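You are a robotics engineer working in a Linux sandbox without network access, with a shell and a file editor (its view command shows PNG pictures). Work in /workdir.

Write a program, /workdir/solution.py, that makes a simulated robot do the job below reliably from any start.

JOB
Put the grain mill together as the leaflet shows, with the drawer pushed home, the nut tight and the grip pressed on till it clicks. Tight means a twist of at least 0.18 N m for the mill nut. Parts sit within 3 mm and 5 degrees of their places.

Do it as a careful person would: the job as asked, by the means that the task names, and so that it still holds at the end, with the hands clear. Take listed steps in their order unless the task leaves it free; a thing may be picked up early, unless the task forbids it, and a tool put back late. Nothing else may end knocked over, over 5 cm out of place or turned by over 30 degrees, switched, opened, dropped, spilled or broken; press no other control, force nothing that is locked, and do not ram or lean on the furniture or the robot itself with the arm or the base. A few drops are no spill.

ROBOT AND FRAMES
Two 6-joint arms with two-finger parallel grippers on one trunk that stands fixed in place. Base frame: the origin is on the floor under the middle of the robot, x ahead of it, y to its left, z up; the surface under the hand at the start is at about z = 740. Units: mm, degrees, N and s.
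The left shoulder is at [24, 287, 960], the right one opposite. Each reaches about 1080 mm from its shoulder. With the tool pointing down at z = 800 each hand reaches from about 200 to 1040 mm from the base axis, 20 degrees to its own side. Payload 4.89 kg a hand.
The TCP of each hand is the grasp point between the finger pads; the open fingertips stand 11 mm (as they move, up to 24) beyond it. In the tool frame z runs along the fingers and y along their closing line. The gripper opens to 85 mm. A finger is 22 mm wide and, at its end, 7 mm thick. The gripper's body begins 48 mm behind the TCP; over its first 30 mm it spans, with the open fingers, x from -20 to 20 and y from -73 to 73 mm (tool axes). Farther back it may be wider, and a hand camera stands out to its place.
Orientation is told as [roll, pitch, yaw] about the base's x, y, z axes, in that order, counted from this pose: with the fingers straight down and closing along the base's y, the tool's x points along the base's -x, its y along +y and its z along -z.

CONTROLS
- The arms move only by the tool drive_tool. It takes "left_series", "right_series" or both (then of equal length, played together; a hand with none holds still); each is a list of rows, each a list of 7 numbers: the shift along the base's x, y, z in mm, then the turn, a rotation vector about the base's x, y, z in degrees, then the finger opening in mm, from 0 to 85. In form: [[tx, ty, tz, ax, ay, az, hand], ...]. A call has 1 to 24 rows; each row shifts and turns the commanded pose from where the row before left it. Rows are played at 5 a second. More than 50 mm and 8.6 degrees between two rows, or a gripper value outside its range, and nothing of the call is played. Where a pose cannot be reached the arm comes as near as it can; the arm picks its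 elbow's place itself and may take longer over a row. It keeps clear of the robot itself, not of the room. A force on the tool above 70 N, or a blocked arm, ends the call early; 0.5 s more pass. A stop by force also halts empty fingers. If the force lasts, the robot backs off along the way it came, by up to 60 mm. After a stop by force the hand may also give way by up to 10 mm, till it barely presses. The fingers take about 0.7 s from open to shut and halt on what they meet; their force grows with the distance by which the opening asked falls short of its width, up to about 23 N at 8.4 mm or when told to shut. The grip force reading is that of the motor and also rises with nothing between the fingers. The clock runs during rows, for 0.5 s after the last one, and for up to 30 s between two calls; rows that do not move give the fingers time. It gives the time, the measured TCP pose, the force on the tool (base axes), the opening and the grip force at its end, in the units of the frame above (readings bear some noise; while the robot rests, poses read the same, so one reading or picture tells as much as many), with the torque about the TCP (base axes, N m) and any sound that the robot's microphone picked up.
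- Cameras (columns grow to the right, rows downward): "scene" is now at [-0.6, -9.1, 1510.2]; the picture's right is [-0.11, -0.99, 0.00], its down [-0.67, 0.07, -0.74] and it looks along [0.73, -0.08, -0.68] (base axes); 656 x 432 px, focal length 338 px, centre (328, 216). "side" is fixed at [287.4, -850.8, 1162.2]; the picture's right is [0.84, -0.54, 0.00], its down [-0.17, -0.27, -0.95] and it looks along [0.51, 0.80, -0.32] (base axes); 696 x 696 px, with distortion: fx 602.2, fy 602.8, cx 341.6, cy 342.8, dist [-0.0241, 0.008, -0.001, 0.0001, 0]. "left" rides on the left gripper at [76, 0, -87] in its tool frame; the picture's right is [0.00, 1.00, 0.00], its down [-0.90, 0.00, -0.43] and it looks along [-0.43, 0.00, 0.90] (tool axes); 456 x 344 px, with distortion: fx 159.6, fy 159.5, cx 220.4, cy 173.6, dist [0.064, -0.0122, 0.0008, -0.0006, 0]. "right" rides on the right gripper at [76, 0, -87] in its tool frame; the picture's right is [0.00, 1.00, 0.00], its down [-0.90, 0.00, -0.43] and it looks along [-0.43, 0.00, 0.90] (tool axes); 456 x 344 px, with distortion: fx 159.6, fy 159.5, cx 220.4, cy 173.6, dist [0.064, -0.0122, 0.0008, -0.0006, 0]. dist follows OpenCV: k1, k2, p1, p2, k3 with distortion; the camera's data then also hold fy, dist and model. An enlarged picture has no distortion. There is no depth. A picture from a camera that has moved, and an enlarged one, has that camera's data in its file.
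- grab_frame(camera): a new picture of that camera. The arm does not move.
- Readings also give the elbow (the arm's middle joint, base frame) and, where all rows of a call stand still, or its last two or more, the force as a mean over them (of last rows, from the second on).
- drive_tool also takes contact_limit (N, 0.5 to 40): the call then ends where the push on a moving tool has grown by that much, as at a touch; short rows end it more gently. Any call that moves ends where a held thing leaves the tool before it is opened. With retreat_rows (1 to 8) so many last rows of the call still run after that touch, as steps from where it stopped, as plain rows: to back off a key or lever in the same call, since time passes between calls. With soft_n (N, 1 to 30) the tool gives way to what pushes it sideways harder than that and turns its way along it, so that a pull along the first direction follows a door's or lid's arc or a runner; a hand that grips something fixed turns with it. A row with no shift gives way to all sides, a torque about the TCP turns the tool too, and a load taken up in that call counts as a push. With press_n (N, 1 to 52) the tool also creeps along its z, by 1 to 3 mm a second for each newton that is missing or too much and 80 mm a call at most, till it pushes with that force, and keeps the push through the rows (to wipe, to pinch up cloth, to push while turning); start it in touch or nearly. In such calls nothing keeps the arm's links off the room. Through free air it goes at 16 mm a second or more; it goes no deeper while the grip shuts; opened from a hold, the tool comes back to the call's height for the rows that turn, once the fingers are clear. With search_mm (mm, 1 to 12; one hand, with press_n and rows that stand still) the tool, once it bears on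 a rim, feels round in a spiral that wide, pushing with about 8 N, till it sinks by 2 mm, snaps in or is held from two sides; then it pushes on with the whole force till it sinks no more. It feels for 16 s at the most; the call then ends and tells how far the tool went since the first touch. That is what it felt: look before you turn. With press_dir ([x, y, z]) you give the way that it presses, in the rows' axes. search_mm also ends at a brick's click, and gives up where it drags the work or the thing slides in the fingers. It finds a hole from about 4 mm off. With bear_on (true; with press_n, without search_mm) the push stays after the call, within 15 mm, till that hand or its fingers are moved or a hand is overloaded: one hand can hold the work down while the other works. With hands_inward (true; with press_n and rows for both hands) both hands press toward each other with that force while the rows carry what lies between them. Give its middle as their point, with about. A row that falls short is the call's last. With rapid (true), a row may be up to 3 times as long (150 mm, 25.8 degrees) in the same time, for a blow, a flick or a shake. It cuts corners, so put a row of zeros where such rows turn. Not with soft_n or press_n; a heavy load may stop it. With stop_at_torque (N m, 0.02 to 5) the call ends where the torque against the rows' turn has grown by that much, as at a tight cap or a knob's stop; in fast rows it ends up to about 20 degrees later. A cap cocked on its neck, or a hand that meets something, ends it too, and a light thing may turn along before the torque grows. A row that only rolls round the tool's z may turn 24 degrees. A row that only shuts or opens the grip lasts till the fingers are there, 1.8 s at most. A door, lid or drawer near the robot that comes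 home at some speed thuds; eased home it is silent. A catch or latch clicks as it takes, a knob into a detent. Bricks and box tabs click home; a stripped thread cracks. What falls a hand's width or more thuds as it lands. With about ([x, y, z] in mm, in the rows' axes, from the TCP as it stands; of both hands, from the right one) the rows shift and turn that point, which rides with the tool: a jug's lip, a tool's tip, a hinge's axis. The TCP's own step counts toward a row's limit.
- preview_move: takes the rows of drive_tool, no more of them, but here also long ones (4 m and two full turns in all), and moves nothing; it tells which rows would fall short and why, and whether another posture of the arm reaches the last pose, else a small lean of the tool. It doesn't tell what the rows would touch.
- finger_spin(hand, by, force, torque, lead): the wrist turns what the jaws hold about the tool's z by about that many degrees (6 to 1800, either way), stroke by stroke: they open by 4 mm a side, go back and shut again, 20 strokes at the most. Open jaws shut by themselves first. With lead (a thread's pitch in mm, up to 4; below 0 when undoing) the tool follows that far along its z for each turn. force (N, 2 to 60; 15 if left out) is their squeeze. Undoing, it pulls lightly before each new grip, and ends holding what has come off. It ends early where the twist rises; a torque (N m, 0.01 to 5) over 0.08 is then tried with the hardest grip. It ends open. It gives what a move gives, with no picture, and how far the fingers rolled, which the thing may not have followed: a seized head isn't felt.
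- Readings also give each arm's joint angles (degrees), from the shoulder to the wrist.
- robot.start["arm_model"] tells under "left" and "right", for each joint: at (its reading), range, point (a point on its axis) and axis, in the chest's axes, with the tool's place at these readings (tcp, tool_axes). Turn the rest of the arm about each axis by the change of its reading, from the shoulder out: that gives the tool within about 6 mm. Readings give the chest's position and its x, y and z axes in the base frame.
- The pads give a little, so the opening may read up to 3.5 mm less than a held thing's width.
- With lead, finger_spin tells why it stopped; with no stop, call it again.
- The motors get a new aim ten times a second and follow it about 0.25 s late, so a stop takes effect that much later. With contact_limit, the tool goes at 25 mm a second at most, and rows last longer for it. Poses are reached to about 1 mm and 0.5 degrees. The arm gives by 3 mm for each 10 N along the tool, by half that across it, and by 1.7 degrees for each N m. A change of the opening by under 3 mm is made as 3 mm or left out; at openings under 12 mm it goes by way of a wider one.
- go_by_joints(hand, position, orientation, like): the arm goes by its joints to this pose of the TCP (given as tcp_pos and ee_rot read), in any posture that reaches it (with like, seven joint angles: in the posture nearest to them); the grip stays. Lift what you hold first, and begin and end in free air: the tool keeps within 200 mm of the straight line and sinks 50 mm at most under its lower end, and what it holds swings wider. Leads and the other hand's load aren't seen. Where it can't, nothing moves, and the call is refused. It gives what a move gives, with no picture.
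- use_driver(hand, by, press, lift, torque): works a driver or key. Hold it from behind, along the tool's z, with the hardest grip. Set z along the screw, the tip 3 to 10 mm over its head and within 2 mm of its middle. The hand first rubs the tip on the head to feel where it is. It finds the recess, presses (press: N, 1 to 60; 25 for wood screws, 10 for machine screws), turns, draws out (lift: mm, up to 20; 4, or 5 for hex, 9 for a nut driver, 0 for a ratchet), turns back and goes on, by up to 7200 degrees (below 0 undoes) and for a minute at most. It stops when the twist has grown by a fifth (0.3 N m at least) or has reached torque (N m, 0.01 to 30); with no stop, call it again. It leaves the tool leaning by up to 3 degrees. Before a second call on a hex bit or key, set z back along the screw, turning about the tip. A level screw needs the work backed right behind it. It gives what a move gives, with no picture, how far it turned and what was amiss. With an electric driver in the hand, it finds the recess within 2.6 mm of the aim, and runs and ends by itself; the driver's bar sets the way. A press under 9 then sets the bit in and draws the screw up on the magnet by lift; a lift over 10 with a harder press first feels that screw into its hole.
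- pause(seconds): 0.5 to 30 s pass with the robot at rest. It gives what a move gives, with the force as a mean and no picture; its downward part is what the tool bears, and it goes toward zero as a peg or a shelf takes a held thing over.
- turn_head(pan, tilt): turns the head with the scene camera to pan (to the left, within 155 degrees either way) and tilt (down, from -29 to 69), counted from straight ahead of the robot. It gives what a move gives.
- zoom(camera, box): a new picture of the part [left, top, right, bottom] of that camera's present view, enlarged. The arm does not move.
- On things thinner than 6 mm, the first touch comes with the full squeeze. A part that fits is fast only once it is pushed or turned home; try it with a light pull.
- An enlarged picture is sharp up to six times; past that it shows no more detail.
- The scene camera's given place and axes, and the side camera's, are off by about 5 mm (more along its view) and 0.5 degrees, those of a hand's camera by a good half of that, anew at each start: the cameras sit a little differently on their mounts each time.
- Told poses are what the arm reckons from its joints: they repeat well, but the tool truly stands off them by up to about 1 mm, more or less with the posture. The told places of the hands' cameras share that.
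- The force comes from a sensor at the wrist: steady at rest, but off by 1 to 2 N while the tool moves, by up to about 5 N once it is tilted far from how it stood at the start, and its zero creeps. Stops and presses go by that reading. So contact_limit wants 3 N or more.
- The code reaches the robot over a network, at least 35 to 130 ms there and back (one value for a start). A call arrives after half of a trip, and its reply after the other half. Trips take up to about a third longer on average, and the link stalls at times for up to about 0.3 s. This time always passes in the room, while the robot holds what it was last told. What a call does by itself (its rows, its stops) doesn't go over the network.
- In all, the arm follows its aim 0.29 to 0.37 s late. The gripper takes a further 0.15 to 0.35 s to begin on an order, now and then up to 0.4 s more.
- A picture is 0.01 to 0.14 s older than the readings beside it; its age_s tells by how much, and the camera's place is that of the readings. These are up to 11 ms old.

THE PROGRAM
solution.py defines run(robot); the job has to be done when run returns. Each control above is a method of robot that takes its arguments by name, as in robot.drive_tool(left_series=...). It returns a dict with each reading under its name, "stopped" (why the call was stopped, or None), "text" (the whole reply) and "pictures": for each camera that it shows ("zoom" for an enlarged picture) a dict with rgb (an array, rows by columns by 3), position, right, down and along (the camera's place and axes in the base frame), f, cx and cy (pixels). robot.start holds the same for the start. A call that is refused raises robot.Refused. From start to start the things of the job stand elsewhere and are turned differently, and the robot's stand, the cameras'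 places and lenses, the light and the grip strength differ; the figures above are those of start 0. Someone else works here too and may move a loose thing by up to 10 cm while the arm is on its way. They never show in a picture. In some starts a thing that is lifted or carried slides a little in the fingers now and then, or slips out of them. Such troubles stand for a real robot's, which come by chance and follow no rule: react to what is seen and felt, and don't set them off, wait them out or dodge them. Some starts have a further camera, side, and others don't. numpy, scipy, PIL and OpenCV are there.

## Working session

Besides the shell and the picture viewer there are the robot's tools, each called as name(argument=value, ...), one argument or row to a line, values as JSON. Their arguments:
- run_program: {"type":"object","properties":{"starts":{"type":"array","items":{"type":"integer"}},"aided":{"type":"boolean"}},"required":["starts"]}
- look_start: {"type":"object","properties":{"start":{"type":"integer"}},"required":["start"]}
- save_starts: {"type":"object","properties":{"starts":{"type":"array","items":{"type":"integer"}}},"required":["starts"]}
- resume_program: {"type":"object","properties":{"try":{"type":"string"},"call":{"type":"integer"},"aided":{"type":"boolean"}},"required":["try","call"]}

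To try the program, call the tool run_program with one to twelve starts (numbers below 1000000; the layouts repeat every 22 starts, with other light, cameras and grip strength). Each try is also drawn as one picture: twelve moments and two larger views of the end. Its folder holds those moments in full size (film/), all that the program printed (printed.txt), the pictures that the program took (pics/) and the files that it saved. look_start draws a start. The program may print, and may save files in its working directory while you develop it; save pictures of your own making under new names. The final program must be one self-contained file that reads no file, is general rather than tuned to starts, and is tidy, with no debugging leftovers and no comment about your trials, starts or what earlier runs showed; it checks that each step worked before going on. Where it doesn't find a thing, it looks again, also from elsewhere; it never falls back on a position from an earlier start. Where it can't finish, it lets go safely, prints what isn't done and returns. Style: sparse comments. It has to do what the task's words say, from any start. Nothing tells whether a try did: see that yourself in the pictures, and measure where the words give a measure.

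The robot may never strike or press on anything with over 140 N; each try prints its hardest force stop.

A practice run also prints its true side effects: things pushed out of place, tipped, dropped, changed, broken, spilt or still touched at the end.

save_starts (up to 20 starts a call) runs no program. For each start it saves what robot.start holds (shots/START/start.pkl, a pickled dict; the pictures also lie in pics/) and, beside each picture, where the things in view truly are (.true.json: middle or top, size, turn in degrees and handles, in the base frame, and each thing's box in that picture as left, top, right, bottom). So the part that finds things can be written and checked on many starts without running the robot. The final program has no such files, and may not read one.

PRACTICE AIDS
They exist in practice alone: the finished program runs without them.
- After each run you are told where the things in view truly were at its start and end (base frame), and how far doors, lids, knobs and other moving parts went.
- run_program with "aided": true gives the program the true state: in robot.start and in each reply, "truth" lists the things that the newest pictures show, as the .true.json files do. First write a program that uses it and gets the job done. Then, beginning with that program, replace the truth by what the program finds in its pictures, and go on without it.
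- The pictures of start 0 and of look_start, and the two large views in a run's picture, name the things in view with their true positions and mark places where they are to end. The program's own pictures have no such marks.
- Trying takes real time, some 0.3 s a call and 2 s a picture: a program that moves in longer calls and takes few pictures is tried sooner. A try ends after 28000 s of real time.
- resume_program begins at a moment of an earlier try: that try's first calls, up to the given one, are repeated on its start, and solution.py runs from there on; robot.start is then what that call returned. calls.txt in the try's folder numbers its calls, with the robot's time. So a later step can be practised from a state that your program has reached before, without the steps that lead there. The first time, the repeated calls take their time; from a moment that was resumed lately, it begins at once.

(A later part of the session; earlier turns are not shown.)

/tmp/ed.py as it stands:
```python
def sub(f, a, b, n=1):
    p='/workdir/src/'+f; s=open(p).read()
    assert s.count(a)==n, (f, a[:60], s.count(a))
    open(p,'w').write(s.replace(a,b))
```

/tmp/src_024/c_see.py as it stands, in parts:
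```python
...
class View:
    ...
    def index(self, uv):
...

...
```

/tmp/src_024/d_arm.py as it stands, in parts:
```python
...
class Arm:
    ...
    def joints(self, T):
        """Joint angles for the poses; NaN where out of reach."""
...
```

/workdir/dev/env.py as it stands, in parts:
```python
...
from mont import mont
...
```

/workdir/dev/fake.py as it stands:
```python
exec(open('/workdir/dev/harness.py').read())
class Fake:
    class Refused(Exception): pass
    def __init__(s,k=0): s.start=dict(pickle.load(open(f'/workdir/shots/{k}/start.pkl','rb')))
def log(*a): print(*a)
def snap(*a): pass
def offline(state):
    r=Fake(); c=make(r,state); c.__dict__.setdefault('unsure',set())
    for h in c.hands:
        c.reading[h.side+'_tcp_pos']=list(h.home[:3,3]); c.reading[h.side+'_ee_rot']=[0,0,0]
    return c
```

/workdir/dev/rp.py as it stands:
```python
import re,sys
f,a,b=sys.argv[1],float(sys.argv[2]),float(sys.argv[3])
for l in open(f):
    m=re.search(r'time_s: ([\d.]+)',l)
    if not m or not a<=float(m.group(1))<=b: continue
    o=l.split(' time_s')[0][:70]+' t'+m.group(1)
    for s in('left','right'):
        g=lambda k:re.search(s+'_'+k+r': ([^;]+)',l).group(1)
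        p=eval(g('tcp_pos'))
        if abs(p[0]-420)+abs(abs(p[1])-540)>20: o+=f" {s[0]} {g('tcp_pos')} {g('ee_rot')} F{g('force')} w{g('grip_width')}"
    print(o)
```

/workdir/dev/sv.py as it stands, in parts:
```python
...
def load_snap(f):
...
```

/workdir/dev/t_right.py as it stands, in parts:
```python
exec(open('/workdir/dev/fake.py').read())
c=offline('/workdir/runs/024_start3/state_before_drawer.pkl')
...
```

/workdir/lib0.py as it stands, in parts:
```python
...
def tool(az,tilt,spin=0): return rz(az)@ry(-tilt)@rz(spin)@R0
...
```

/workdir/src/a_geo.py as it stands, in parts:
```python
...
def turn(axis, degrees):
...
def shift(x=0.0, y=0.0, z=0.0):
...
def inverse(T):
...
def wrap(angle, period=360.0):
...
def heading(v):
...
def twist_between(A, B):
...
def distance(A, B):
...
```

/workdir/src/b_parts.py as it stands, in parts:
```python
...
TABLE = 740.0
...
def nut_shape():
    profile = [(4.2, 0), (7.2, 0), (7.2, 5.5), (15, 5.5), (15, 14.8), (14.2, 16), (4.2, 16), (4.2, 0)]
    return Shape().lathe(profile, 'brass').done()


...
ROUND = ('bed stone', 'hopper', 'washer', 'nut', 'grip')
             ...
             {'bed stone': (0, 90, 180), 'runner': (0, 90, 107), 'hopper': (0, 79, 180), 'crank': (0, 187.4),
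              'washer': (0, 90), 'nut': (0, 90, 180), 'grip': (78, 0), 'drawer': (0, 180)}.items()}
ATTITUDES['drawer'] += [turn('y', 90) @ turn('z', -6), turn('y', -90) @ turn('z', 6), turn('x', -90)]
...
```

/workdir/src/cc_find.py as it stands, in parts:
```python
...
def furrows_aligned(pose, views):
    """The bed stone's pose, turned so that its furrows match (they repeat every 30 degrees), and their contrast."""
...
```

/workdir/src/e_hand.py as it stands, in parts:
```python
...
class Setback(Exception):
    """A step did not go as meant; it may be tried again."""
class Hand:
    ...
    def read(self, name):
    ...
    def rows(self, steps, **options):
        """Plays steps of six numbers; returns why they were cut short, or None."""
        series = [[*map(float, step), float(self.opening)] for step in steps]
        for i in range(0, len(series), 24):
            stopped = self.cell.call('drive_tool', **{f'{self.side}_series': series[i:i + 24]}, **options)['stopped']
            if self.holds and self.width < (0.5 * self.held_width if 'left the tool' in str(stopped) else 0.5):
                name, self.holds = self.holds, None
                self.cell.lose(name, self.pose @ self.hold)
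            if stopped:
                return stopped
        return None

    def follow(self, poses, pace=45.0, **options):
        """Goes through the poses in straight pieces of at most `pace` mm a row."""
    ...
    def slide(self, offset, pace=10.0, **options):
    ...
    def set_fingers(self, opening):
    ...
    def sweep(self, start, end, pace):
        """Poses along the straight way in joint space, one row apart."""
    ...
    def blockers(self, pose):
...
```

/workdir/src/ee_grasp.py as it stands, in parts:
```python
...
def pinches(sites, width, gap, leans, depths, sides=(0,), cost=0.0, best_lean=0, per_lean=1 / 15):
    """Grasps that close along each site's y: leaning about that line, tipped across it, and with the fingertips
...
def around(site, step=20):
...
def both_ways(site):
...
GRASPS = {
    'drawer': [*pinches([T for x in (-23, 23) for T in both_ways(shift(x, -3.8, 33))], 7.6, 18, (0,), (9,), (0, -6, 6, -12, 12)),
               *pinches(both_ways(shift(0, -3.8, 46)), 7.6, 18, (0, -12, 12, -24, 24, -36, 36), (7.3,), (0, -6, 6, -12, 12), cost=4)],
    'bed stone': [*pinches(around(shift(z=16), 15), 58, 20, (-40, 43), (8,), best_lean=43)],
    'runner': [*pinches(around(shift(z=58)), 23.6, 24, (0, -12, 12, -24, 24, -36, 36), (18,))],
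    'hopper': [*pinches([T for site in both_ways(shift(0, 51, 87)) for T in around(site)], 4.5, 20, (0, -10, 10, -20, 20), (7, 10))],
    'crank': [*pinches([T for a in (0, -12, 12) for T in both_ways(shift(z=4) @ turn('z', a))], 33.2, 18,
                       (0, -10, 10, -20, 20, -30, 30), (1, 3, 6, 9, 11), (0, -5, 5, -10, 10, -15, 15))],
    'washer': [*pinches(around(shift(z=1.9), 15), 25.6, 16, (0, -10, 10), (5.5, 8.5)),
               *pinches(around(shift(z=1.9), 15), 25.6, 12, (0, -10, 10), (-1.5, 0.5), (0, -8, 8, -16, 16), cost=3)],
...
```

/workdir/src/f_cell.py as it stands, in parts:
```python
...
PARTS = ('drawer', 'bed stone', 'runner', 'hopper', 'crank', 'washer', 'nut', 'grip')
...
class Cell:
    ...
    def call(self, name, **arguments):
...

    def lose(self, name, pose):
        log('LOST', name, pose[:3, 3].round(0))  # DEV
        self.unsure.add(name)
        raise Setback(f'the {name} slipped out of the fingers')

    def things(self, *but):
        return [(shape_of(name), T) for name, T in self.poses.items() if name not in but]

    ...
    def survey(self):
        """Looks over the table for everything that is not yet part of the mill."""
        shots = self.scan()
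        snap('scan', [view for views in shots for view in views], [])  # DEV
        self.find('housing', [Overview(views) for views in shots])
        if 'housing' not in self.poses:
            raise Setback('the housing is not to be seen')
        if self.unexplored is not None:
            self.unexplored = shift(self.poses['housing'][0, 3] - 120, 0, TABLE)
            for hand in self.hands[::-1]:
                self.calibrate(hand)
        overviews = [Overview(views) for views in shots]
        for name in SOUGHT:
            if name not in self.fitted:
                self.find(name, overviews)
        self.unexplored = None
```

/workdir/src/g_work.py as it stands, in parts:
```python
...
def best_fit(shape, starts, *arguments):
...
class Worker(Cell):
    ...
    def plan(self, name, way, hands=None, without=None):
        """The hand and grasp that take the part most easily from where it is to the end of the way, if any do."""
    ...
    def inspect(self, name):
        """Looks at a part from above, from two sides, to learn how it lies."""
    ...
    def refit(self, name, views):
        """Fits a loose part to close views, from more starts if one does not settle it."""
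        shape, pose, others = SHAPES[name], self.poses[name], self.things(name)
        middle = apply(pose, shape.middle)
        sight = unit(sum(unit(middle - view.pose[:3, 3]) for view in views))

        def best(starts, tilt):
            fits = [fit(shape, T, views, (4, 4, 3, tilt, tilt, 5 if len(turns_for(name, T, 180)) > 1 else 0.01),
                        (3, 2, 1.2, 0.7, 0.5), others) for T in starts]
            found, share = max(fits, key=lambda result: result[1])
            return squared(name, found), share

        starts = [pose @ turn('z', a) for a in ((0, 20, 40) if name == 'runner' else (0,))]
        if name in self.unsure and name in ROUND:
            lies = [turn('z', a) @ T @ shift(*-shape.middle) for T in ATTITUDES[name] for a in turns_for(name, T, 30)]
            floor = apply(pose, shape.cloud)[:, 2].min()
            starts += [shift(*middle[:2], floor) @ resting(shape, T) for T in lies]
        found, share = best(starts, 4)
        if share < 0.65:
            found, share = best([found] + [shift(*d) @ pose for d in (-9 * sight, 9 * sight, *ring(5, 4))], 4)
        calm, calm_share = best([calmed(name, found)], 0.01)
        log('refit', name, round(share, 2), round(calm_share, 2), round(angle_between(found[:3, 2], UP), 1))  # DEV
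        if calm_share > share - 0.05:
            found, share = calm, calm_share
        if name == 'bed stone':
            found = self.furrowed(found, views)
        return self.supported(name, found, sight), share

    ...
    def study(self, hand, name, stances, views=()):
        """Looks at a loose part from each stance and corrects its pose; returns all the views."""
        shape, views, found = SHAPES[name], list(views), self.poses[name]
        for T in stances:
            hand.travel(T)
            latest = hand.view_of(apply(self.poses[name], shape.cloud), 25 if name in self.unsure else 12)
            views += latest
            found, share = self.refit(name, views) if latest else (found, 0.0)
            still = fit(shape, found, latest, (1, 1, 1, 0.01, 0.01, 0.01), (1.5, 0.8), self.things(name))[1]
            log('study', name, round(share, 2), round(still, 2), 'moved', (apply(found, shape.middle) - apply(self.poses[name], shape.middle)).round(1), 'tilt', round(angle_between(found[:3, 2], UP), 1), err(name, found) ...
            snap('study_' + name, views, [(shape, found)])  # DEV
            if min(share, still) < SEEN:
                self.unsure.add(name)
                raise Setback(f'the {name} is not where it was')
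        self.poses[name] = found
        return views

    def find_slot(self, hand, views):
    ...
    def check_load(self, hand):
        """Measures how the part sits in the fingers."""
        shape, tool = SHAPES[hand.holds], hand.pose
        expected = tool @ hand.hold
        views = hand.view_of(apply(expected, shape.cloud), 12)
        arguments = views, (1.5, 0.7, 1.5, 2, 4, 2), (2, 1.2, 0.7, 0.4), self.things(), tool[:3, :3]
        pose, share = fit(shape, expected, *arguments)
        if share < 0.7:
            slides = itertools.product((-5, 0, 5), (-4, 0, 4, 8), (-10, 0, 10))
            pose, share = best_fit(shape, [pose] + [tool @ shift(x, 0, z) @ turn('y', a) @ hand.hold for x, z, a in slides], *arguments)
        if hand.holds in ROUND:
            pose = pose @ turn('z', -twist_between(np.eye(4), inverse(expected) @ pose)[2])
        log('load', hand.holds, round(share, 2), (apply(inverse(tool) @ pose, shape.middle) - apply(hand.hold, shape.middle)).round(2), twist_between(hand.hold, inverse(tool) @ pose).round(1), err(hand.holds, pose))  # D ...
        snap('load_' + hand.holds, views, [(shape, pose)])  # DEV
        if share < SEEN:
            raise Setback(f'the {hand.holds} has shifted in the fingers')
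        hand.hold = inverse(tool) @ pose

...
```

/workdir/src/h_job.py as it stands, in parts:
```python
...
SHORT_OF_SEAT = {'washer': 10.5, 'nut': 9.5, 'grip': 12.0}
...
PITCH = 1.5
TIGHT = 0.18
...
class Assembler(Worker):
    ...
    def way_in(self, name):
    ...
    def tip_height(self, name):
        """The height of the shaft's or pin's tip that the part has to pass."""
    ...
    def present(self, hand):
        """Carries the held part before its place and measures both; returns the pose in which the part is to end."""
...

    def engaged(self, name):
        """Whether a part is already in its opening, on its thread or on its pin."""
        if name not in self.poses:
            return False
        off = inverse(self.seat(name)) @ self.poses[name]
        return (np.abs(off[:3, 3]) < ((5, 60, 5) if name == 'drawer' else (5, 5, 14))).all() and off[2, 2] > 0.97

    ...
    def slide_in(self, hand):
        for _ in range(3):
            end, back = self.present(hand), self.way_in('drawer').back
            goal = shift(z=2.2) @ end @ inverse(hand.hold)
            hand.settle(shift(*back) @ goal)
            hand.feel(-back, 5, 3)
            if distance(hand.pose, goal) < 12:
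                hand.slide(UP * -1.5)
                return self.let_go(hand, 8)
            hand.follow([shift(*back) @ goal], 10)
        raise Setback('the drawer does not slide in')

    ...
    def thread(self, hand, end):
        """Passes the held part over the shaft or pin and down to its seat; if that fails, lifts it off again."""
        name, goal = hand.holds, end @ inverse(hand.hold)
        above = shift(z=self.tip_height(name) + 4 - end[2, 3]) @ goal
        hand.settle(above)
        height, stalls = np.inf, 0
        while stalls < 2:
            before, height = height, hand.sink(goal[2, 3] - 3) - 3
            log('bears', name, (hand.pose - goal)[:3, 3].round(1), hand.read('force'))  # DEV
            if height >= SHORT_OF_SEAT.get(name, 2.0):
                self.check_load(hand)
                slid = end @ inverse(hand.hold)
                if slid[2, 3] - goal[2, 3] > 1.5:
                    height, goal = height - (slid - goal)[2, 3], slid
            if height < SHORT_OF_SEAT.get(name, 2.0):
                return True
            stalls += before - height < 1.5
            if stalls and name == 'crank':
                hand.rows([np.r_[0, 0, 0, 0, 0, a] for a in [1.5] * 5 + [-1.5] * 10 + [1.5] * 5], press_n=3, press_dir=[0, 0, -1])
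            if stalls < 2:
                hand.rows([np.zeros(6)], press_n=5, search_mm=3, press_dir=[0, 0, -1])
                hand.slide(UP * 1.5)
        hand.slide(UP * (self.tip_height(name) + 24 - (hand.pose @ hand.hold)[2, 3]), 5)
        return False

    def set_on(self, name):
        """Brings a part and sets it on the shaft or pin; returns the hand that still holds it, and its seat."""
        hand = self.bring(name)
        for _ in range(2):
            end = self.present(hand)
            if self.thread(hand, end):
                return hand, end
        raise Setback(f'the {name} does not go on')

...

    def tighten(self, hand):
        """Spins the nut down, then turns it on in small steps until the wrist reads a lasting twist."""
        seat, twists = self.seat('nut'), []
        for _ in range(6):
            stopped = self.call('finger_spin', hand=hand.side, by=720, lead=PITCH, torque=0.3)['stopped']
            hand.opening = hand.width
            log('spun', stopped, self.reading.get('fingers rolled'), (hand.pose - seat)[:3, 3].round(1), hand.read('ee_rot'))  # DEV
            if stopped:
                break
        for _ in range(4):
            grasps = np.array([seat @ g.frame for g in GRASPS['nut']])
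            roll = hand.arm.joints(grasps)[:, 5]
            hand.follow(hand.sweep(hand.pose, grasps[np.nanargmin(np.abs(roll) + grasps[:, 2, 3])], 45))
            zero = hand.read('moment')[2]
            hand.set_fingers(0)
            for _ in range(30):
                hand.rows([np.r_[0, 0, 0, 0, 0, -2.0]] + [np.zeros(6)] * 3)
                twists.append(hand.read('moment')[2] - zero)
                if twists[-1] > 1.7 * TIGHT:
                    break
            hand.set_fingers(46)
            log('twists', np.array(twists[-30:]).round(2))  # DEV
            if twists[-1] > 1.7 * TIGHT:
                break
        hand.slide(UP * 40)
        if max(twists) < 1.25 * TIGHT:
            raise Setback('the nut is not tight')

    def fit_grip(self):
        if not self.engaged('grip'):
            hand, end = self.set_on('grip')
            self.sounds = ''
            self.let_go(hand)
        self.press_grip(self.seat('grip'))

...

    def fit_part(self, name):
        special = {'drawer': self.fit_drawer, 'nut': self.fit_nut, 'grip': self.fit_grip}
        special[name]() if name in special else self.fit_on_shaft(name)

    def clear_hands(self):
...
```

```bash
cd /workdir; python dev/rp.py runs/025_start2/replies.txt 432 448 | cut -c1-150; python dev/rp.py runs/025_start2/replies.txt 574 599 | cut -c1-170;  python dev/rp.py runs/025_start2/replies.txt 678 690 | cut -c1-170; grep -h search_mm runs/025_start2/replies.txt | grep -o "stopped.*\|felt.*" | cut -c1-300; python - <<'EOF'
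exec(open('/workdir/dev/sv.py').read())
for f in sorted(glob.glob('/workdir/runs/02[45]_start*/snap_*load_crank.pkl')):
    S,V=load_snap(f); tool=V[0].blockers[0][1]; t=S['truth']['crank']
    print(f[14:40], round(wrap(heading(tool[:3,0])-t['yaw'],180),1), round(wrap(heading(tool[:3,0])-heading(V[0].blockers[1][1][:3,0]),180),1), [l['w'] for l in S['views']])
EOF
```

```text
253 drive_tool {} t433.6 r [919.7, -68.5, 779.4] [0.2, -10.1, 77.8] F[0.3, 0.7, -0.1] w33.2
254 drive_tool {} t435.4 r [920.0, -68.5, 804.7] [0.2, -10.1, 77.8] F[0.2, 0.3, -2.7] w33.2
255 drive_tool {} t441.0 r [725.7, 77.4, 1001.4] [-3.8, -6.7, -91.5] F[1.0, -0.6, -2.3] w30.8
256 drive_tool {} t442.6 r [694.3, 88.7, 1004.5] [0.2, -9.9, -114.8] F[0.7, -0.9, -1.9] w30.8
259 drive_tool {} t445.0 r [612.9, 168.8, 1003.4] [0.2, -9.9, -114.8] F[0.9, -0.8, -2.1] w30.8
262 drive_tool {} t447.1 r [640.1, 140.8, 993.1] [0.2, -9.9, -114.8] F[0.8, -0.2, -1.7] w30.8
364 drive_tool {} t574.6 r [638.7, 135.0, 953.9] [-0.5, 0.4, 65.2] F[0.6, -0.8, -1.5] w33.2
365 drive_tool {'contact_limit': 4.0} t576.5 r [638.7, 134.9, 951.3] [-0.5, 0.4, 65.2] F[0.9, -0.4, -1.5] w33.2
367 drive_tool {'press_n': 5, 'search_mm': 3, 'press_dir': [0, 0, -1]} t593.7 r [640.2, 137.7, 950.8] [-0.3, 0.4, 64.7] F[-0.5, 0.2, 3.3] w30.8
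368 drive_tool {} t594.5 r [640.7, 136.5, 950.7] [-0.3, 0.5, 65.2] F[0.5, -0.5, -2.0] w30.8
369 drive_tool {'contact_limit': 4.0} t595.9 r [641.2, 136.6, 950.7] [-0.3, 0.4, 65.2] F[0.5, -0.3, -1.9] w30.8
370 drive_tool {} t596.7 r [641.3, 136.6, 953.5] [-0.3, 0.4, 65.2] F[0.9, -0.8, -2.1] w30.8
371 drive_tool {'contact_limit': 4.0} t598.4 r [641.6, 136.6, 950.8] [-0.3, 0.4, 65.2] F[0.8, -0.6, -1.7] w30.8
434 drive_tool {'contact_limit': 4.0} t678.2 r [638.6, 136.0, 951.3] [-0.1, 0.6, 66.0] F[0.8, -0.7, -1.2] w33.2
436 drive_tool {'press_n': 5, 'search_mm': 3, 'press_dir': [0, 0, -1]} t682.0 r [639.3, 137.3, 943.9] [-0.1, 0.4, 66.0] F[0.3, -1.4, 0.8] w30.8
437 drive_tool {} t682.8 r [638.9, 137.1, 945.3] [-0.1, 0.4, 66.0] F[0.6, -0.7, -1.2] w30.8
438 drive_tool {'contact_limit': 4.0} t684.4 r [639.1, 137.2, 943.9] [-0.1, 0.4, 66.0] F[0.7, -0.6, -1.5] w30.8
439 drive_tool {} t685.2 r [639.0, 137.2, 946.4] [-0.1, 0.4, 66.0] F[0.9, -0.4, -1.7] w30.8
440 drive_tool {'contact_limit': 4.0} t687.0 r [639.2, 137.2, 943.9] [-0.1, 0.4, 66.0] F[0.9, -1.0, -1.8] w30.8
441 drive_tool {} t688.2 r [639.2, 137.2, 944.1] [-0.1, 0.4, 66.0] F[0.5, -1.1, 0.1] w47.2
442 drive_tool {} t689.6 r [639.3, 137.3, 989.2] [-0.1, 0.4, 66.0] F[0.8, -0.1, 0.2] w47.5
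stopped in row 1 (left hand): it sank and bears again, or is held from two sides; the commanded pose is now the measured one
stopped in row 1 (right hand): it sank and bears again, or is held from two sides; the commanded pose is now the measured one
024_start0/snap_042_load_c 11.9 12.0 [33]
024_start1/snap_040_load_c 0.9 -0.0 [34]
024_start3/snap_036_load_c -12.0 -12.0 [34]
024_start4/snap_036_load_c 12.7 12.0 [33]
024_start5/snap_035_load_c -11.8 -12.0 [33]
024_start5/snap_044_load_c 12.6 12.0 [33]
025_start0/snap_037_load_c -12.4 -12.0 [33]
025_start0/snap_038_load_c -12.4 -12.5 [33]
025_start1/snap_037_load_c 0.5 -0.0 [34]
025_start2/snap_038_load_c -25.8 -12.0 [31]
025_start2/snap_051_load_c -12.8 -12.0 [33]
025_start2/snap_052_load_c -12.8 -12.2 [33]
025_start2/snap_053_load_c -25.8 -13.0 [31]
025_start2/snap_060_load_c -12.2 -12.0 [33]
025_start2/snap_061_load_c -13.0 -12.1 [33]
025_start3/snap_036_load_c -11.5 -12.0 [34]
025_start4/snap_036_load_c -11.8 -12.0 [34]
025_start5/snap_035_load_c -11.9 -12.0 [33]
```

```bash
cd /workdir; python - <<'EOF'
exec(open('/workdir/dev/sv.py').read())
import re
for f in sorted(glob.glob('/workdir/runs/02[345]_start*/snap_*load_bed_stone.pkl')):
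    S,V=load_snap(f); tool=V[0].blockers[0][1]; t=S['truth']['bed stone']
    w=re.findall(r'closed bed stone ([\d.]+)',open(os.path.dirname(f)+'/log.txt').read())
    print(f[14:34], round(wrap(heading(tool[:3,1])-t['yaw'],180),1), w, [l['w'] for l in S['views']])
EOF
grep -h "bears bed" runs/02[45]_start*/log.txt | cut -c1-80
```

```text
023_start3/snap_013_ 75.2 ['56.8'] [57]
024_start0/snap_023_ -59.2 ['58.0'] [58]
024_start1/snap_017_ 61.0 ['58.0'] [58]
024_start2/snap_031_ -75.2 ['56.0'] [56]
024_start3/snap_017_ 76.1 ['56.8'] [57]
024_start4/snap_017_ 75.7 ['56.1'] [56]
024_start5/snap_016_ -58.5 ['58.1'] [58]
025_start0/snap_017_ -89.3 ['58.0'] [58]
025_start1/snap_017_ -56.2 ['58.0'] [58]
025_start1/snap_018_ -56.4 ['58.0'] [58]
025_start2/snap_016_ -74.5 ['56.0'] [56]
025_start2/snap_017_ -75.3 ['56.0'] [56]
025_start2/snap_018_ -75.3 ['56.0'] [56]
025_start3/snap_017_ -60.1 ['58.0'] [58]
025_start4/snap_017_ 75.6 ['56.7'] [57]
025_start5/snap_016_ 61.0 ['58.1'] [58]
 351.4 bears bed stone [-0.2  0.5 -0.2] [ 0.4 -0.5  0.4]
 256.6 bears bed stone [ 0.7  0.2 98.8] [1.3 1.4 0.2]
 275.5 bears bed stone [1.  1.2 0.4] [1.2 1.5 0.5]
 410.6 bears bed stone [ -0.3   0.1 100.1] [-0.3 -1.2  1.1]
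 427.2 bears bed stone [ 0.1 -0.2  1.5] [-0.3 -0.5  0.8]
 274.9 bears bed stone [ 0.1  0.  -0.1] [-0.7 -1.7 -0.4]
 281.3 bears bed stone [0.3 0.  0.2] [-2.2  0.2  0.6]
 296.5 bears bed stone [0.4 0.  0.8] [ 2.7  1.5 -0.6]
 299.6 bears bed stone [ 0.2 -0.1  1.3] [1.2 0.2 0.8]
 271.1 bears bed stone [ 0.3 -0.6  5.1] [-0.1 -0.8 -0.4]
 284.7 bears bed stone [0.  0.3 0.9] [ 0.3 -1.4 -0.3]
 262.9 bears bed stone [  0.2  -0.5 109.2] [ 0.  -1.1  0.8]
 270.6 bears bed stone [-0.1  0.1 99.9] [-1.2 -1.9  1.3]
 287.8 bears bed stone [-0.3  0.1  1. ] [-0.3 -1.2  0.9]
 280.2 bears bed stone [-0.  -0.2  0.7] [-0.3 -0.7  1. ]
 293.9 bears bed stone [-0.5 -0.3  0.4] [-1.3  0.3  0.9]
 278.7 bears bed stone [0.  0.2 0.8] [-2.4 -0.2  1.9]
```

```bash
cd /workdir; cat >> dev/ed.py <<'EOF'
def between(f, a, b, new):
    p='/workdir/src/'+f; s=open(p).read(); i=s.index(a); j=s.index(b,i) if b else len(s)
    open(p,'w').write(s[:i]+new+s[j:])
EOF
cat > /tmp/e3.py <<'EOF'
exec(open('/workdir/dev/ed.py').read())
sub('b_parts.py', "[(4.2, 0), (7.2, 0), (7.2, 5.5), (15, 5.5), (15, 14.8), (14.2, 16), (4.2, 16), (4.2, 0)]", "[(4.2, 0), (9.1, 0), (9.1, 3.2), (14.8, 5.5), (14.8, 14.8), (14.2, 16), (4.2, 16), (4.2, 0)]")
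sub('b_parts.py', "'nut': (0, 90, 180)", "'nut': (0, 44, 90, 180)")
sub('ee_grasp.py', """    'bed stone': [*pinches(around(shift(z=16), 15), 58, 20, (-40, 43), (8,), best_lean=43)],
""", """    'bed stone': [grasp for spin, cost in ((15, 0), (0, 1.5))
                  for grasp in pinches(around(turn('z', spin) @ shift(z=16), 30), 58, 20, (-40, 43), (8,), cost=cost, best_lean=43)],
""")
between('ee_grasp.py', "    'crank': [*pinches([T for a in (0, -12, 12)", "    'washer'", """    'crank': [grasp for spin, width, cost in ((26, 31, 0), (-26, 31, 0), (0, 33.5, 2))
              for grasp in pinches(both_ways(shift(z=4) @ turn('z', spin)), width, 18, range(-30, 31, 10), (1, 3, 6, 9, 11),
                                   range(-15, 16, 5), cost)],
""")
between('g_work.py', "        if share < 0.7:\n            slides", "        log('load'", """        for spins in ((0,), (-26, -13, 13, 26) * (hand.holds == 'crank')):
            if share < 0.7:
                slides = itertools.product((-5, 0, 5), (-4, 0, 4, 9), (-10, 0, 10), spins)
                starts = [tool @ shift(x, 0, z) @ turn('y', a) @ hand.hold @ turn('z', spin) for x, z, a, spin in slides]
                pose, share = best_fit(shape, [pose] + starts, *arguments)
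        if hand.holds in ROUND:
            pose = pose @ turn('z', -twist_between(np.eye(4), inverse(expected) @ pose)[2])
        if hand.holds == 'bed stone':
            pose = furrows_aligned(pose, views)[0]
""")
sub('g_work.py', """        if name in self.unsure and name in ROUND:
            lies""", """        if name == 'nut' or (name in self.unsure and name in ROUND):
            lies""")
sub('g_work.py', """                self.unsure.add(name)
                raise Setback(f'the {name} is not where it was')""", """                self.lose(name, 'is not where it was')""")
sub('e_hand.py', """                self.cell.lose(name, self.pose @ self.hold)""", """                log('LOST', name, (self.pose @ self.hold)[:3, 3].round(0))  # DEV
                self.cell.lose(name, 'slipped out of the fingers', self.pose @ self.hold)""")
between('f_cell.py', "    def lose(", "    def things(", '''    def lose(self, name, how, seen_last=None):
        self.poses.pop(name, None)
        self.unsure.add(name)
        raise Setback(f'the {name} {how}')

    def on_mill(self, name):
        return name in self.poses and self.poses[name][2, 3] > TABLE + 60

''')
sub('f_cell.py', """            if name not in self.fitted:
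""", """            if name not in self.fitted and not self.on_mill(name):
""")
between('h_job.py', "            if height >= SHORT_OF_SEAT", "            if stalls and name", """            if height >= SHORT_OF_SEAT.get(name, 2.0):
                self.check_load(hand)
                height = (hand.pose @ hand.hold - end)[2, 3]
            if height < SHORT_OF_SEAT.get(name, 2.0):
                return True
            slid = end @ inverse(hand.hold)
            if distance(slid, goal) > 3 or np.linalg.norm(twist_between(slid, goal)) > 5:
                break
            stalls += before - height < 1.5
""")
sub('h_job.py', """        for _ in range(2):
            end = self.present(hand)""", """        for _ in range(3):
            end = self.present(hand)""")
between('h_job.py', "    def tighten(", "    def fit_grip(", '''    def tighten(self, hand):
        """Spins the nut down, then turns it on in small steps until the wrist reads a lasting twist."""
        seat, twist, stopped = self.seat('nut'), 0.0, None
        for _ in range(5):
            stopped = stopped or self.call('finger_spin', hand=hand.side, by=720, lead=PITCH, torque=0.3)['stopped']
            hand.opening = hand.width
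            log('spun', stopped, self.reading.get('fingers rolled'), (hand.pose - seat)[:3, 3].round(1), hand.read('ee_rot'))  # DEV
        for _ in range(3):
            if twist < 1.6 * TIGHT:
                twist = max(twist, self.wrench(hand, seat))
        hand.slide(UP * 40)
        if twist < 1.25 * TIGHT:
            self.unsure.add('nut')
            raise Setback('the nut is not tight')

    @staticmethod
    def wrench(hand, seat):
        """One slow stroke on the nut; returns the greatest twist that it bore at rest."""
        grasps, twists = np.array([seat @ g.frame for g in GRASPS['nut']]), [0.0]
        roll = hand.arm.joints(grasps)[:, 5]
        hand.follow(hand.sweep(hand.pose, grasps[np.nanargmin(np.abs(roll) + 20 * grasps[:, 2, 3])], 45))
        zero = hand.read('moment')[2]
        hand.set_fingers(0)
        while len(twists) < 24 and twists[-1] < 1.6 * TIGHT:
            hand.rows([np.r_[0, 0, 0, 0, 0, -2.5], np.zeros(6)])
            twists.append(hand.read('moment')[2] - zero)
        hand.set_fingers(46)
        log('twists', np.array(twists).round(2))  # DEV
        return max(twists)

''')
sub('h_job.py', """    def fit_part(self, name):
""", """    def fit_part(self, name):
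        if name in self.unsure and name in self.poses:
            self.inspect(name)
""")
sub('h_job.py', """            self.poses[name] = found
            raise Setback(f'the {name} does not sit""", """            self.poses[name] = found
            self.unsure.add(name)
            raise Setback(f'the {name} does not sit""")
sub('h_job.py', """    def engaged(self, name):""", '''    def lose(self, name, how, seen_last=None):
        """A part that slips on its way down the shaft or the pin is sought at its seat first."""
        if seen_last is not None and name != 'drawer':
            off = (inverse(self.seat(name)) @ seen_last)[:3, 3] if name == PARTS[len(self.fitted)] else UP * 1000
            if np.hypot(*off[:2]) < 5 and seen_last[2, 3] < self.tip_height(name) + 5:
                self.poses[name] = shift(z=-off[2]) @ seen_last
                self.unsure.add(name)
                raise Setback(f'the {name} {how}')
        super().lose(name, how)

    def engaged(self, name):''')
EOF
python /tmp/e3.py; python - <<'EOF'
exec(open('/workdir/dev/ed.py').read())
sub('h_job.py', """        if seen_last is not None and name != 'drawer':
            off = (inverse(self.seat(name)) @ seen_last)[:3, 3] if name == PARTS[len(self.fitted)] else UP * 1000
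""", """        if seen_last is not None and name == PARTS[len(self.fitted)] != 'drawer':
            off = (seen_last - self.seat(name))[:3, 3]
""")
EOF
cat > dev/t_plan.py <<'EOF'
exec(open('/workdir/dev/fake.py').read())
def log(*a): pass
name=sys.argv[1]
for f in sorted(glob.glob(f"/workdir/runs/{sys.argv[2]}_start*/state_before_{name.replace(' ','_')}.pkl")):
    c=offline(f); t=time.time(); h,g=c.plan(name,c.way_in(name))
    print(f[14:25], h and (h.side,g.width,round(g.cost,1),round(wrap(heading(g.frame[:3,1])-90,180)),g.frame[:3,2].round(2),g.frame[:3,3].round(0)),round(time.time()-t,1))
EOF
export OMP_NUM_THREADS=1; python dev/t_plan.py crank 025
```

```text
025_start0/ ('right', 31, 1.3, -26, array([-0.,  0., -1.]), array([ 0., -0., 24.])) 0.7
025_start1/ ('right', 31, 1.3, -26, array([-0.,  0., -1.]), array([ 0., -0., 24.])) 0.2
025_start2/ ('right', 31, 2.0, -26, array([-0.16,  0.08, -0.98]), array([ 3., -2., 24.])) 0.3
025_start3/ ('right', 31, 3.0, -26, array([-0.31,  0.15, -0.94]), array([ 7., -3., 25.])) 0.3
025_start4/ ('right', 31, 1.3, 26, array([ 0.,  0., -1.]), array([-0., -0., 24.])) 0.4
025_start5/ ('right', 31, 2.0, -26, array([-0.16,  0.08, -0.98]), array([ 3., -2., 24.])) 0.3
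```

run_program(
  starts=[6,7,8,9,10,24],
  aided=true,
)

```text
start 6: the program ran to its end; ended at 899 s after 423 calls; force stops 0; side effects: none; picture: runs/026_start6/film.png
truly, at the start (base frame, mm): mill housing middle [848.0, -37.0, 841.0], turned -88.0 degrees; bed stone middle [717.0, 117.0, 758.0], turned -9.0 degrees; runner stone middle [762.0, 282.0, 790.0], turned -88.0 degrees; hopper middle [899.0, 241.0, 795.0], turned 93.0 degrees; crank middle [929.0, -228.0, 771.0], turned 95.0 degrees; thrust washer middle [855.0, -330.0, 758.0], turned -90.0 degrees; flour drawer middle [803.0, -215.0, 774.0], turned -90.0 degrees; crank grip middle [926.0, -450.0, 753.0], turned 17.0 degrees; mill nut middle [741.0, -305.0, 756.0], turned 102.0 degrees; crank board middle [855.0, -260.0, 748.0], turned -90.0 degrees; stone board middle [839.0, 225.0, 744.0], turned -88.0 degrees
truly, at the end (base frame, mm): mill housing middle [643.0, -35.0, 841.0], turned -77.0 degrees; bed stone middle [644.0, -34.0, 834.0], turned -77.0 degrees; runner stone middle [643.0, -35.0, 886.0], turned -139.0 degrees; hopper middle [643.0, -34.0, 868.0], turned 77.0 degrees; crank middle [646.0, -48.0, 935.0], turned -77.0 degrees; thrust washer middle [643.0, -34.0, 929.0], turned -69.0 degrees; flour drawer middle [627.0, -38.0, 780.0], turned -77.0 degrees; crank grip middle [663.0, -117.0, 948.0], turned 68.0 degrees; mill nut middle [643.0, -35.0, 939.0], turned -87.0 degrees
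truly, parts that move: light switch rocker turns from -7 (shut) to 7 (open) degrees: -7 at the start, -7 to -7 on the way, -7 at the end
DONE 898.5

start 7: the program ran to its end; ended at 1038 s after 559 calls; force stops 0; side effects: none; picture: runs/026_start7/film.png
truly, at the start (base frame, mm): mill housing middle [795.0, 75.0, 841.0], turned -93.0 degrees; bed stone middle [793.0, 221.0, 758.0], turned -106.0 degrees; runner stone middle [726.0, 383.0, 790.0], turned -90.0 degrees; hopper middle [864.0, 353.0, 795.0], turned -49.0 degrees; crank middle [890.0, -133.0, 771.0], turned -90.0 degrees; thrust washer middle [805.0, -230.0, 758.0], turned -90.0 degrees; flour drawer middle [722.0, -117.0, 774.0], turned 11.0 degrees; crank grip middle [816.0, -64.0, 761.0], turned 130.0 degrees; mill nut middle [654.0, -233.0, 748.0], turned -35.0 degrees; crank board middle [805.0, -160.0, 748.0], turned -90.0 degrees; stone board middle [800.0, 323.0, 744.0], turned -90.0 degrees
truly, at the end (base frame, mm): mill housing middle [624.0, 76.0, 841.0], turned -103.0 degrees; bed stone middle [624.0, 76.0, 834.0], turned -103.0 degrees; runner stone middle [624.0, 76.0, 886.0], turned -102.0 degrees; hopper middle [624.0, 77.0, 868.0], turned -68.0 degrees; crank middle [621.0, 64.0, 935.0], turned -102.0 degrees; thrust washer middle [624.0, 76.0, 929.0], turned -48.0 degrees; flour drawer middle [608.0, 80.0, 780.0], turned -103.0 degrees; crank grip middle [605.0, -6.0, 950.0], turned 144.0 degrees; mill nut middle [624.0, 76.0, 939.0], turned -77.0 degrees; crank board middle [805.0, -160.0, 748.0], turned -90.0 degrees
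Setback: the drawer does not slide in.
Setback: the bed stone is not where it was.
Setback: no clear way for the arm.
Setback: no clear way for the arm.
Setback: no clear way for the arm.
Setback: no clear way for the arm.
Setback: no clear way for the arm.
Setback: no clear way for the arm.
Setback: no clear way for the arm.
Setback: no clear way for the arm.
FAILED Setback('too many setbacks')

start 8: the program ran to its end; ended at 853 s after 424 calls; force stops 0; side effects: none; picture: runs/026_start8/film.png
truly, at the start (base frame, mm): mill housing middle [861.0, -8.0, 841.0], turned -94.0 degrees; bed stone middle [776.0, 218.0, 758.0], turned -99.0 degrees; runner stone middle [761.0, 303.0, 790.0], turned -78.0 degrees; hopper middle [941.0, 277.0, 795.0], turned -102.0 degrees; crank middle [923.0, -241.0, 771.0], turned 102.0 degrees; thrust washer middle [855.0, -330.0, 758.0], turned -90.0 degrees; flour drawer middle [725.0, -219.0, 774.0], turned -165.0 degrees; crank grip middle [882.0, -450.0, 753.0], turned 69.0 degrees; mill nut middle [826.0, -281.0, 756.0], turned 71.0 degrees; crank board middle [855.0, -260.0, 748.0], turned -90.0 degrees; stone board middle [847.0, 260.0, 744.0], turned -78.0 degrees
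truly, at the end (base frame, mm): mill housing middle [649.0, -7.0, 841.0], turned -113.0 degrees; bed stone middle [649.0, -7.0, 834.0], turned -113.0 degrees; runner stone middle [649.0, -6.0, 886.0], turned -112.0 degrees; hopper middle [649.0, -6.0, 868.0], turned -139.0 degrees; crank middle [645.0, -19.0, 935.0], turned -112.0 degrees; thrust washer middle [649.0, -7.0, 929.0], turned -41.0 degrees; flour drawer middle [633.0, 0.0, 780.0], turned -113.0 degrees; crank grip middle [618.0, -85.0, 948.0], turned 86.0 degrees; mill nut middle [649.0, -7.0, 939.0], turned 30.0 degrees
truly, parts that move: light switch rocker turns from -7 (shut) to 7 (open) degrees: -7 at the start, -7 to -7 on the way, -7 at the end
Setback: the hopper is not to be seen.
DONE 853.2

start 9: the program ran to its end; ended at 898 s after 573 calls; force stops 0; side effects: none; picture: runs/026_start9/film.png
truly, at the start (base frame, mm): mill housing middle [770.0, -21.0, 841.0], turned -78.0 degrees; bed stone middle [825.0, 134.0, 758.0], turned 161.0 degrees; runner stone middle [649.0, 295.0, 790.0], turned -94.0 degrees; hopper middle [821.0, 283.0, 795.0], turned -87.0 degrees; crank middle [840.0, -233.0, 771.0], turned -90.0 degrees; thrust washer middle [755.0, -330.0, 758.0], turned -90.0 degrees; flour drawer middle [682.0, -222.0, 774.0], turned -45.0 degrees; crank grip middle [930.0, -408.0, 753.0], turned 159.0 degrees; mill nut middle [680.0, -330.0, 756.0], turned -90.0 degrees; crank board middle [755.0, -260.0, 748.0], turned -90.0 degrees; stone board middle [720.0, 230.0, 744.0], turned -94.0 degrees
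truly, at the end (base frame, mm): mill housing middle [624.0, -19.0, 841.0], turned -73.0 degrees; bed stone middle [624.0, -19.0, 834.0], turned 106.0 degrees; runner stone middle [624.0, -19.0, 886.0], turned -136.0 degrees; hopper middle [624.0, -19.0, 868.0], turned -115.0 degrees; crank middle [692.0, -118.0, 804.0], turned -73.0 degrees; thrust washer middle [755.0, -330.0, 758.0], turned -90.0 degrees; flour drawer middle [608.0, -25.0, 780.0], turned -73.0 degrees; crank grip middle [930.0, -408.0, 753.0], turned 159.0 degrees; mill nut middle [680.0, -330.0, 756.0], turned -90.0 degrees; crank board middle [755.0, -260.0, 748.0], turned -90.0 degrees; mill leaflet middle [1022.0, 11.0, 873.0], turned -90.0 degrees; stone board middle [720.0, 230.0, 744.0], turned -94.0 degrees
truly, parts that move: light switch rocker turns from -7 (shut) to 7 (open) degrees: -7 at the start, -7 to -7 on the way, -7 at the end
Setback: the bed stone does not go on.
Setback: the crank slipped out of the fingers.
Setback: the crank is not where it was.
Setback: the crank is not to be seen.
Setback: the crank is not to be seen.
Setback: the crank is not where it was.
Setback: the crank is not to be seen.
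Setback: the crank is not to be seen.
Setback: the crank is not where it was.
FAILED Setback('too many setbacks')

start 10: the program ran to its end; ended at 848 s after 423 calls; force stops 0; side effects: none; picture: runs/026_start10/film.png
truly, at the start (base frame, mm): mill housing middle [790.0, 22.0, 841.0], turned 95.0 degrees; bed stone middle [747.0, 252.0, 758.0], turned -177.0 degrees; runner stone middle [738.0, 330.0, 790.0], turned -83.0 degrees; hopper middle [895.0, 279.0, 795.0], turned 99.0 degrees; crank middle [955.0, -188.0, 770.0], turned 118.0 degrees; thrust washer middle [855.0, -280.0, 758.0], turned -90.0 degrees; flour drawer middle [803.0, -165.0, 774.0], turned -90.0 degrees; crank grip middle [951.0, -315.0, 761.0], turned -20.0 degrees; mill nut middle [776.0, -268.0, 756.0], turned 12.0 degrees; stone board middle [819.0, 280.0, 744.0], turned -83.0 degrees; crank board middle [855.0, -210.0, 748.0], turned -90.0 degrees
truly, at the end (base frame, mm): mill housing middle [622.0, 28.0, 841.0], turned 125.0 degrees; bed stone middle [623.0, 29.0, 834.0], turned 125.0 degrees; runner stone middle [623.0, 28.0, 886.0], turned -114.0 degrees; hopper middle [622.0, 28.0, 868.0], turned 83.0 degrees; crank middle [615.0, 39.0, 935.0], turned 126.0 degrees; thrust washer middle [622.0, 29.0, 930.0], turned -59.0 degrees; flour drawer middle [636.0, 38.0, 780.0], turned 125.0 degrees; crank grip middle [573.0, 97.0, 949.0], turned -18.0 degrees; mill nut middle [622.0, 28.0, 940.0], turned 115.0 degrees
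DONE 848.4

start 24: the program ran to its end; ended at 917 s after 427 calls; force stops 0; side effects: none; picture: runs/026_start24/film.png
truly, at the start (base frame, mm): mill housing middle [798.0, 135.0, 841.0], turned 87.0 degrees; bed stone middle [726.0, 350.0, 758.0], turned -155.0 degrees; runner stone middle [780.0, 430.0, 790.0], turned -90.0 degrees; hopper middle [919.0, 372.0, 795.0], turned -112.0 degrees; crank middle [922.0, -77.0, 771.0], turned -90.0 degrees; thrust washer middle [837.0, -174.0, 758.0], turned -90.0 degrees; flour drawer middle [770.0, -48.0, 774.0], turned 156.0 degrees; crank grip middle [976.0, -301.0, 753.0], turned -141.0 degrees; mill nut middle [719.0, -174.0, 756.0], turned -74.0 degrees; stone board middle [855.0, 370.0, 744.0], turned -90.0 degrees; crank board middle [837.0, -104.0, 748.0], turned -90.0 degrees
truly, at the end (base frame, mm): mill housing middle [641.0, 135.0, 841.0], turned 77.0 degrees; bed stone middle [642.0, 135.0, 834.0], turned -104.0 degrees; runner stone middle [641.0, 135.0, 886.0], turned -104.0 degrees; hopper middle [641.0, 135.0, 868.0], turned -138.0 degrees; crank middle [645.0, 148.0, 935.0], turned 75.0 degrees; thrust washer middle [641.0, 135.0, 929.0], turned -58.0 degrees; flour drawer middle [658.0, 131.0, 780.0], turned 77.0 degrees; crank grip middle [663.0, 217.0, 948.0], turned -168.0 degrees; mill nut middle [641.0, 135.0, 939.0], turned -124.0 degrees
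DONE 916.9
```

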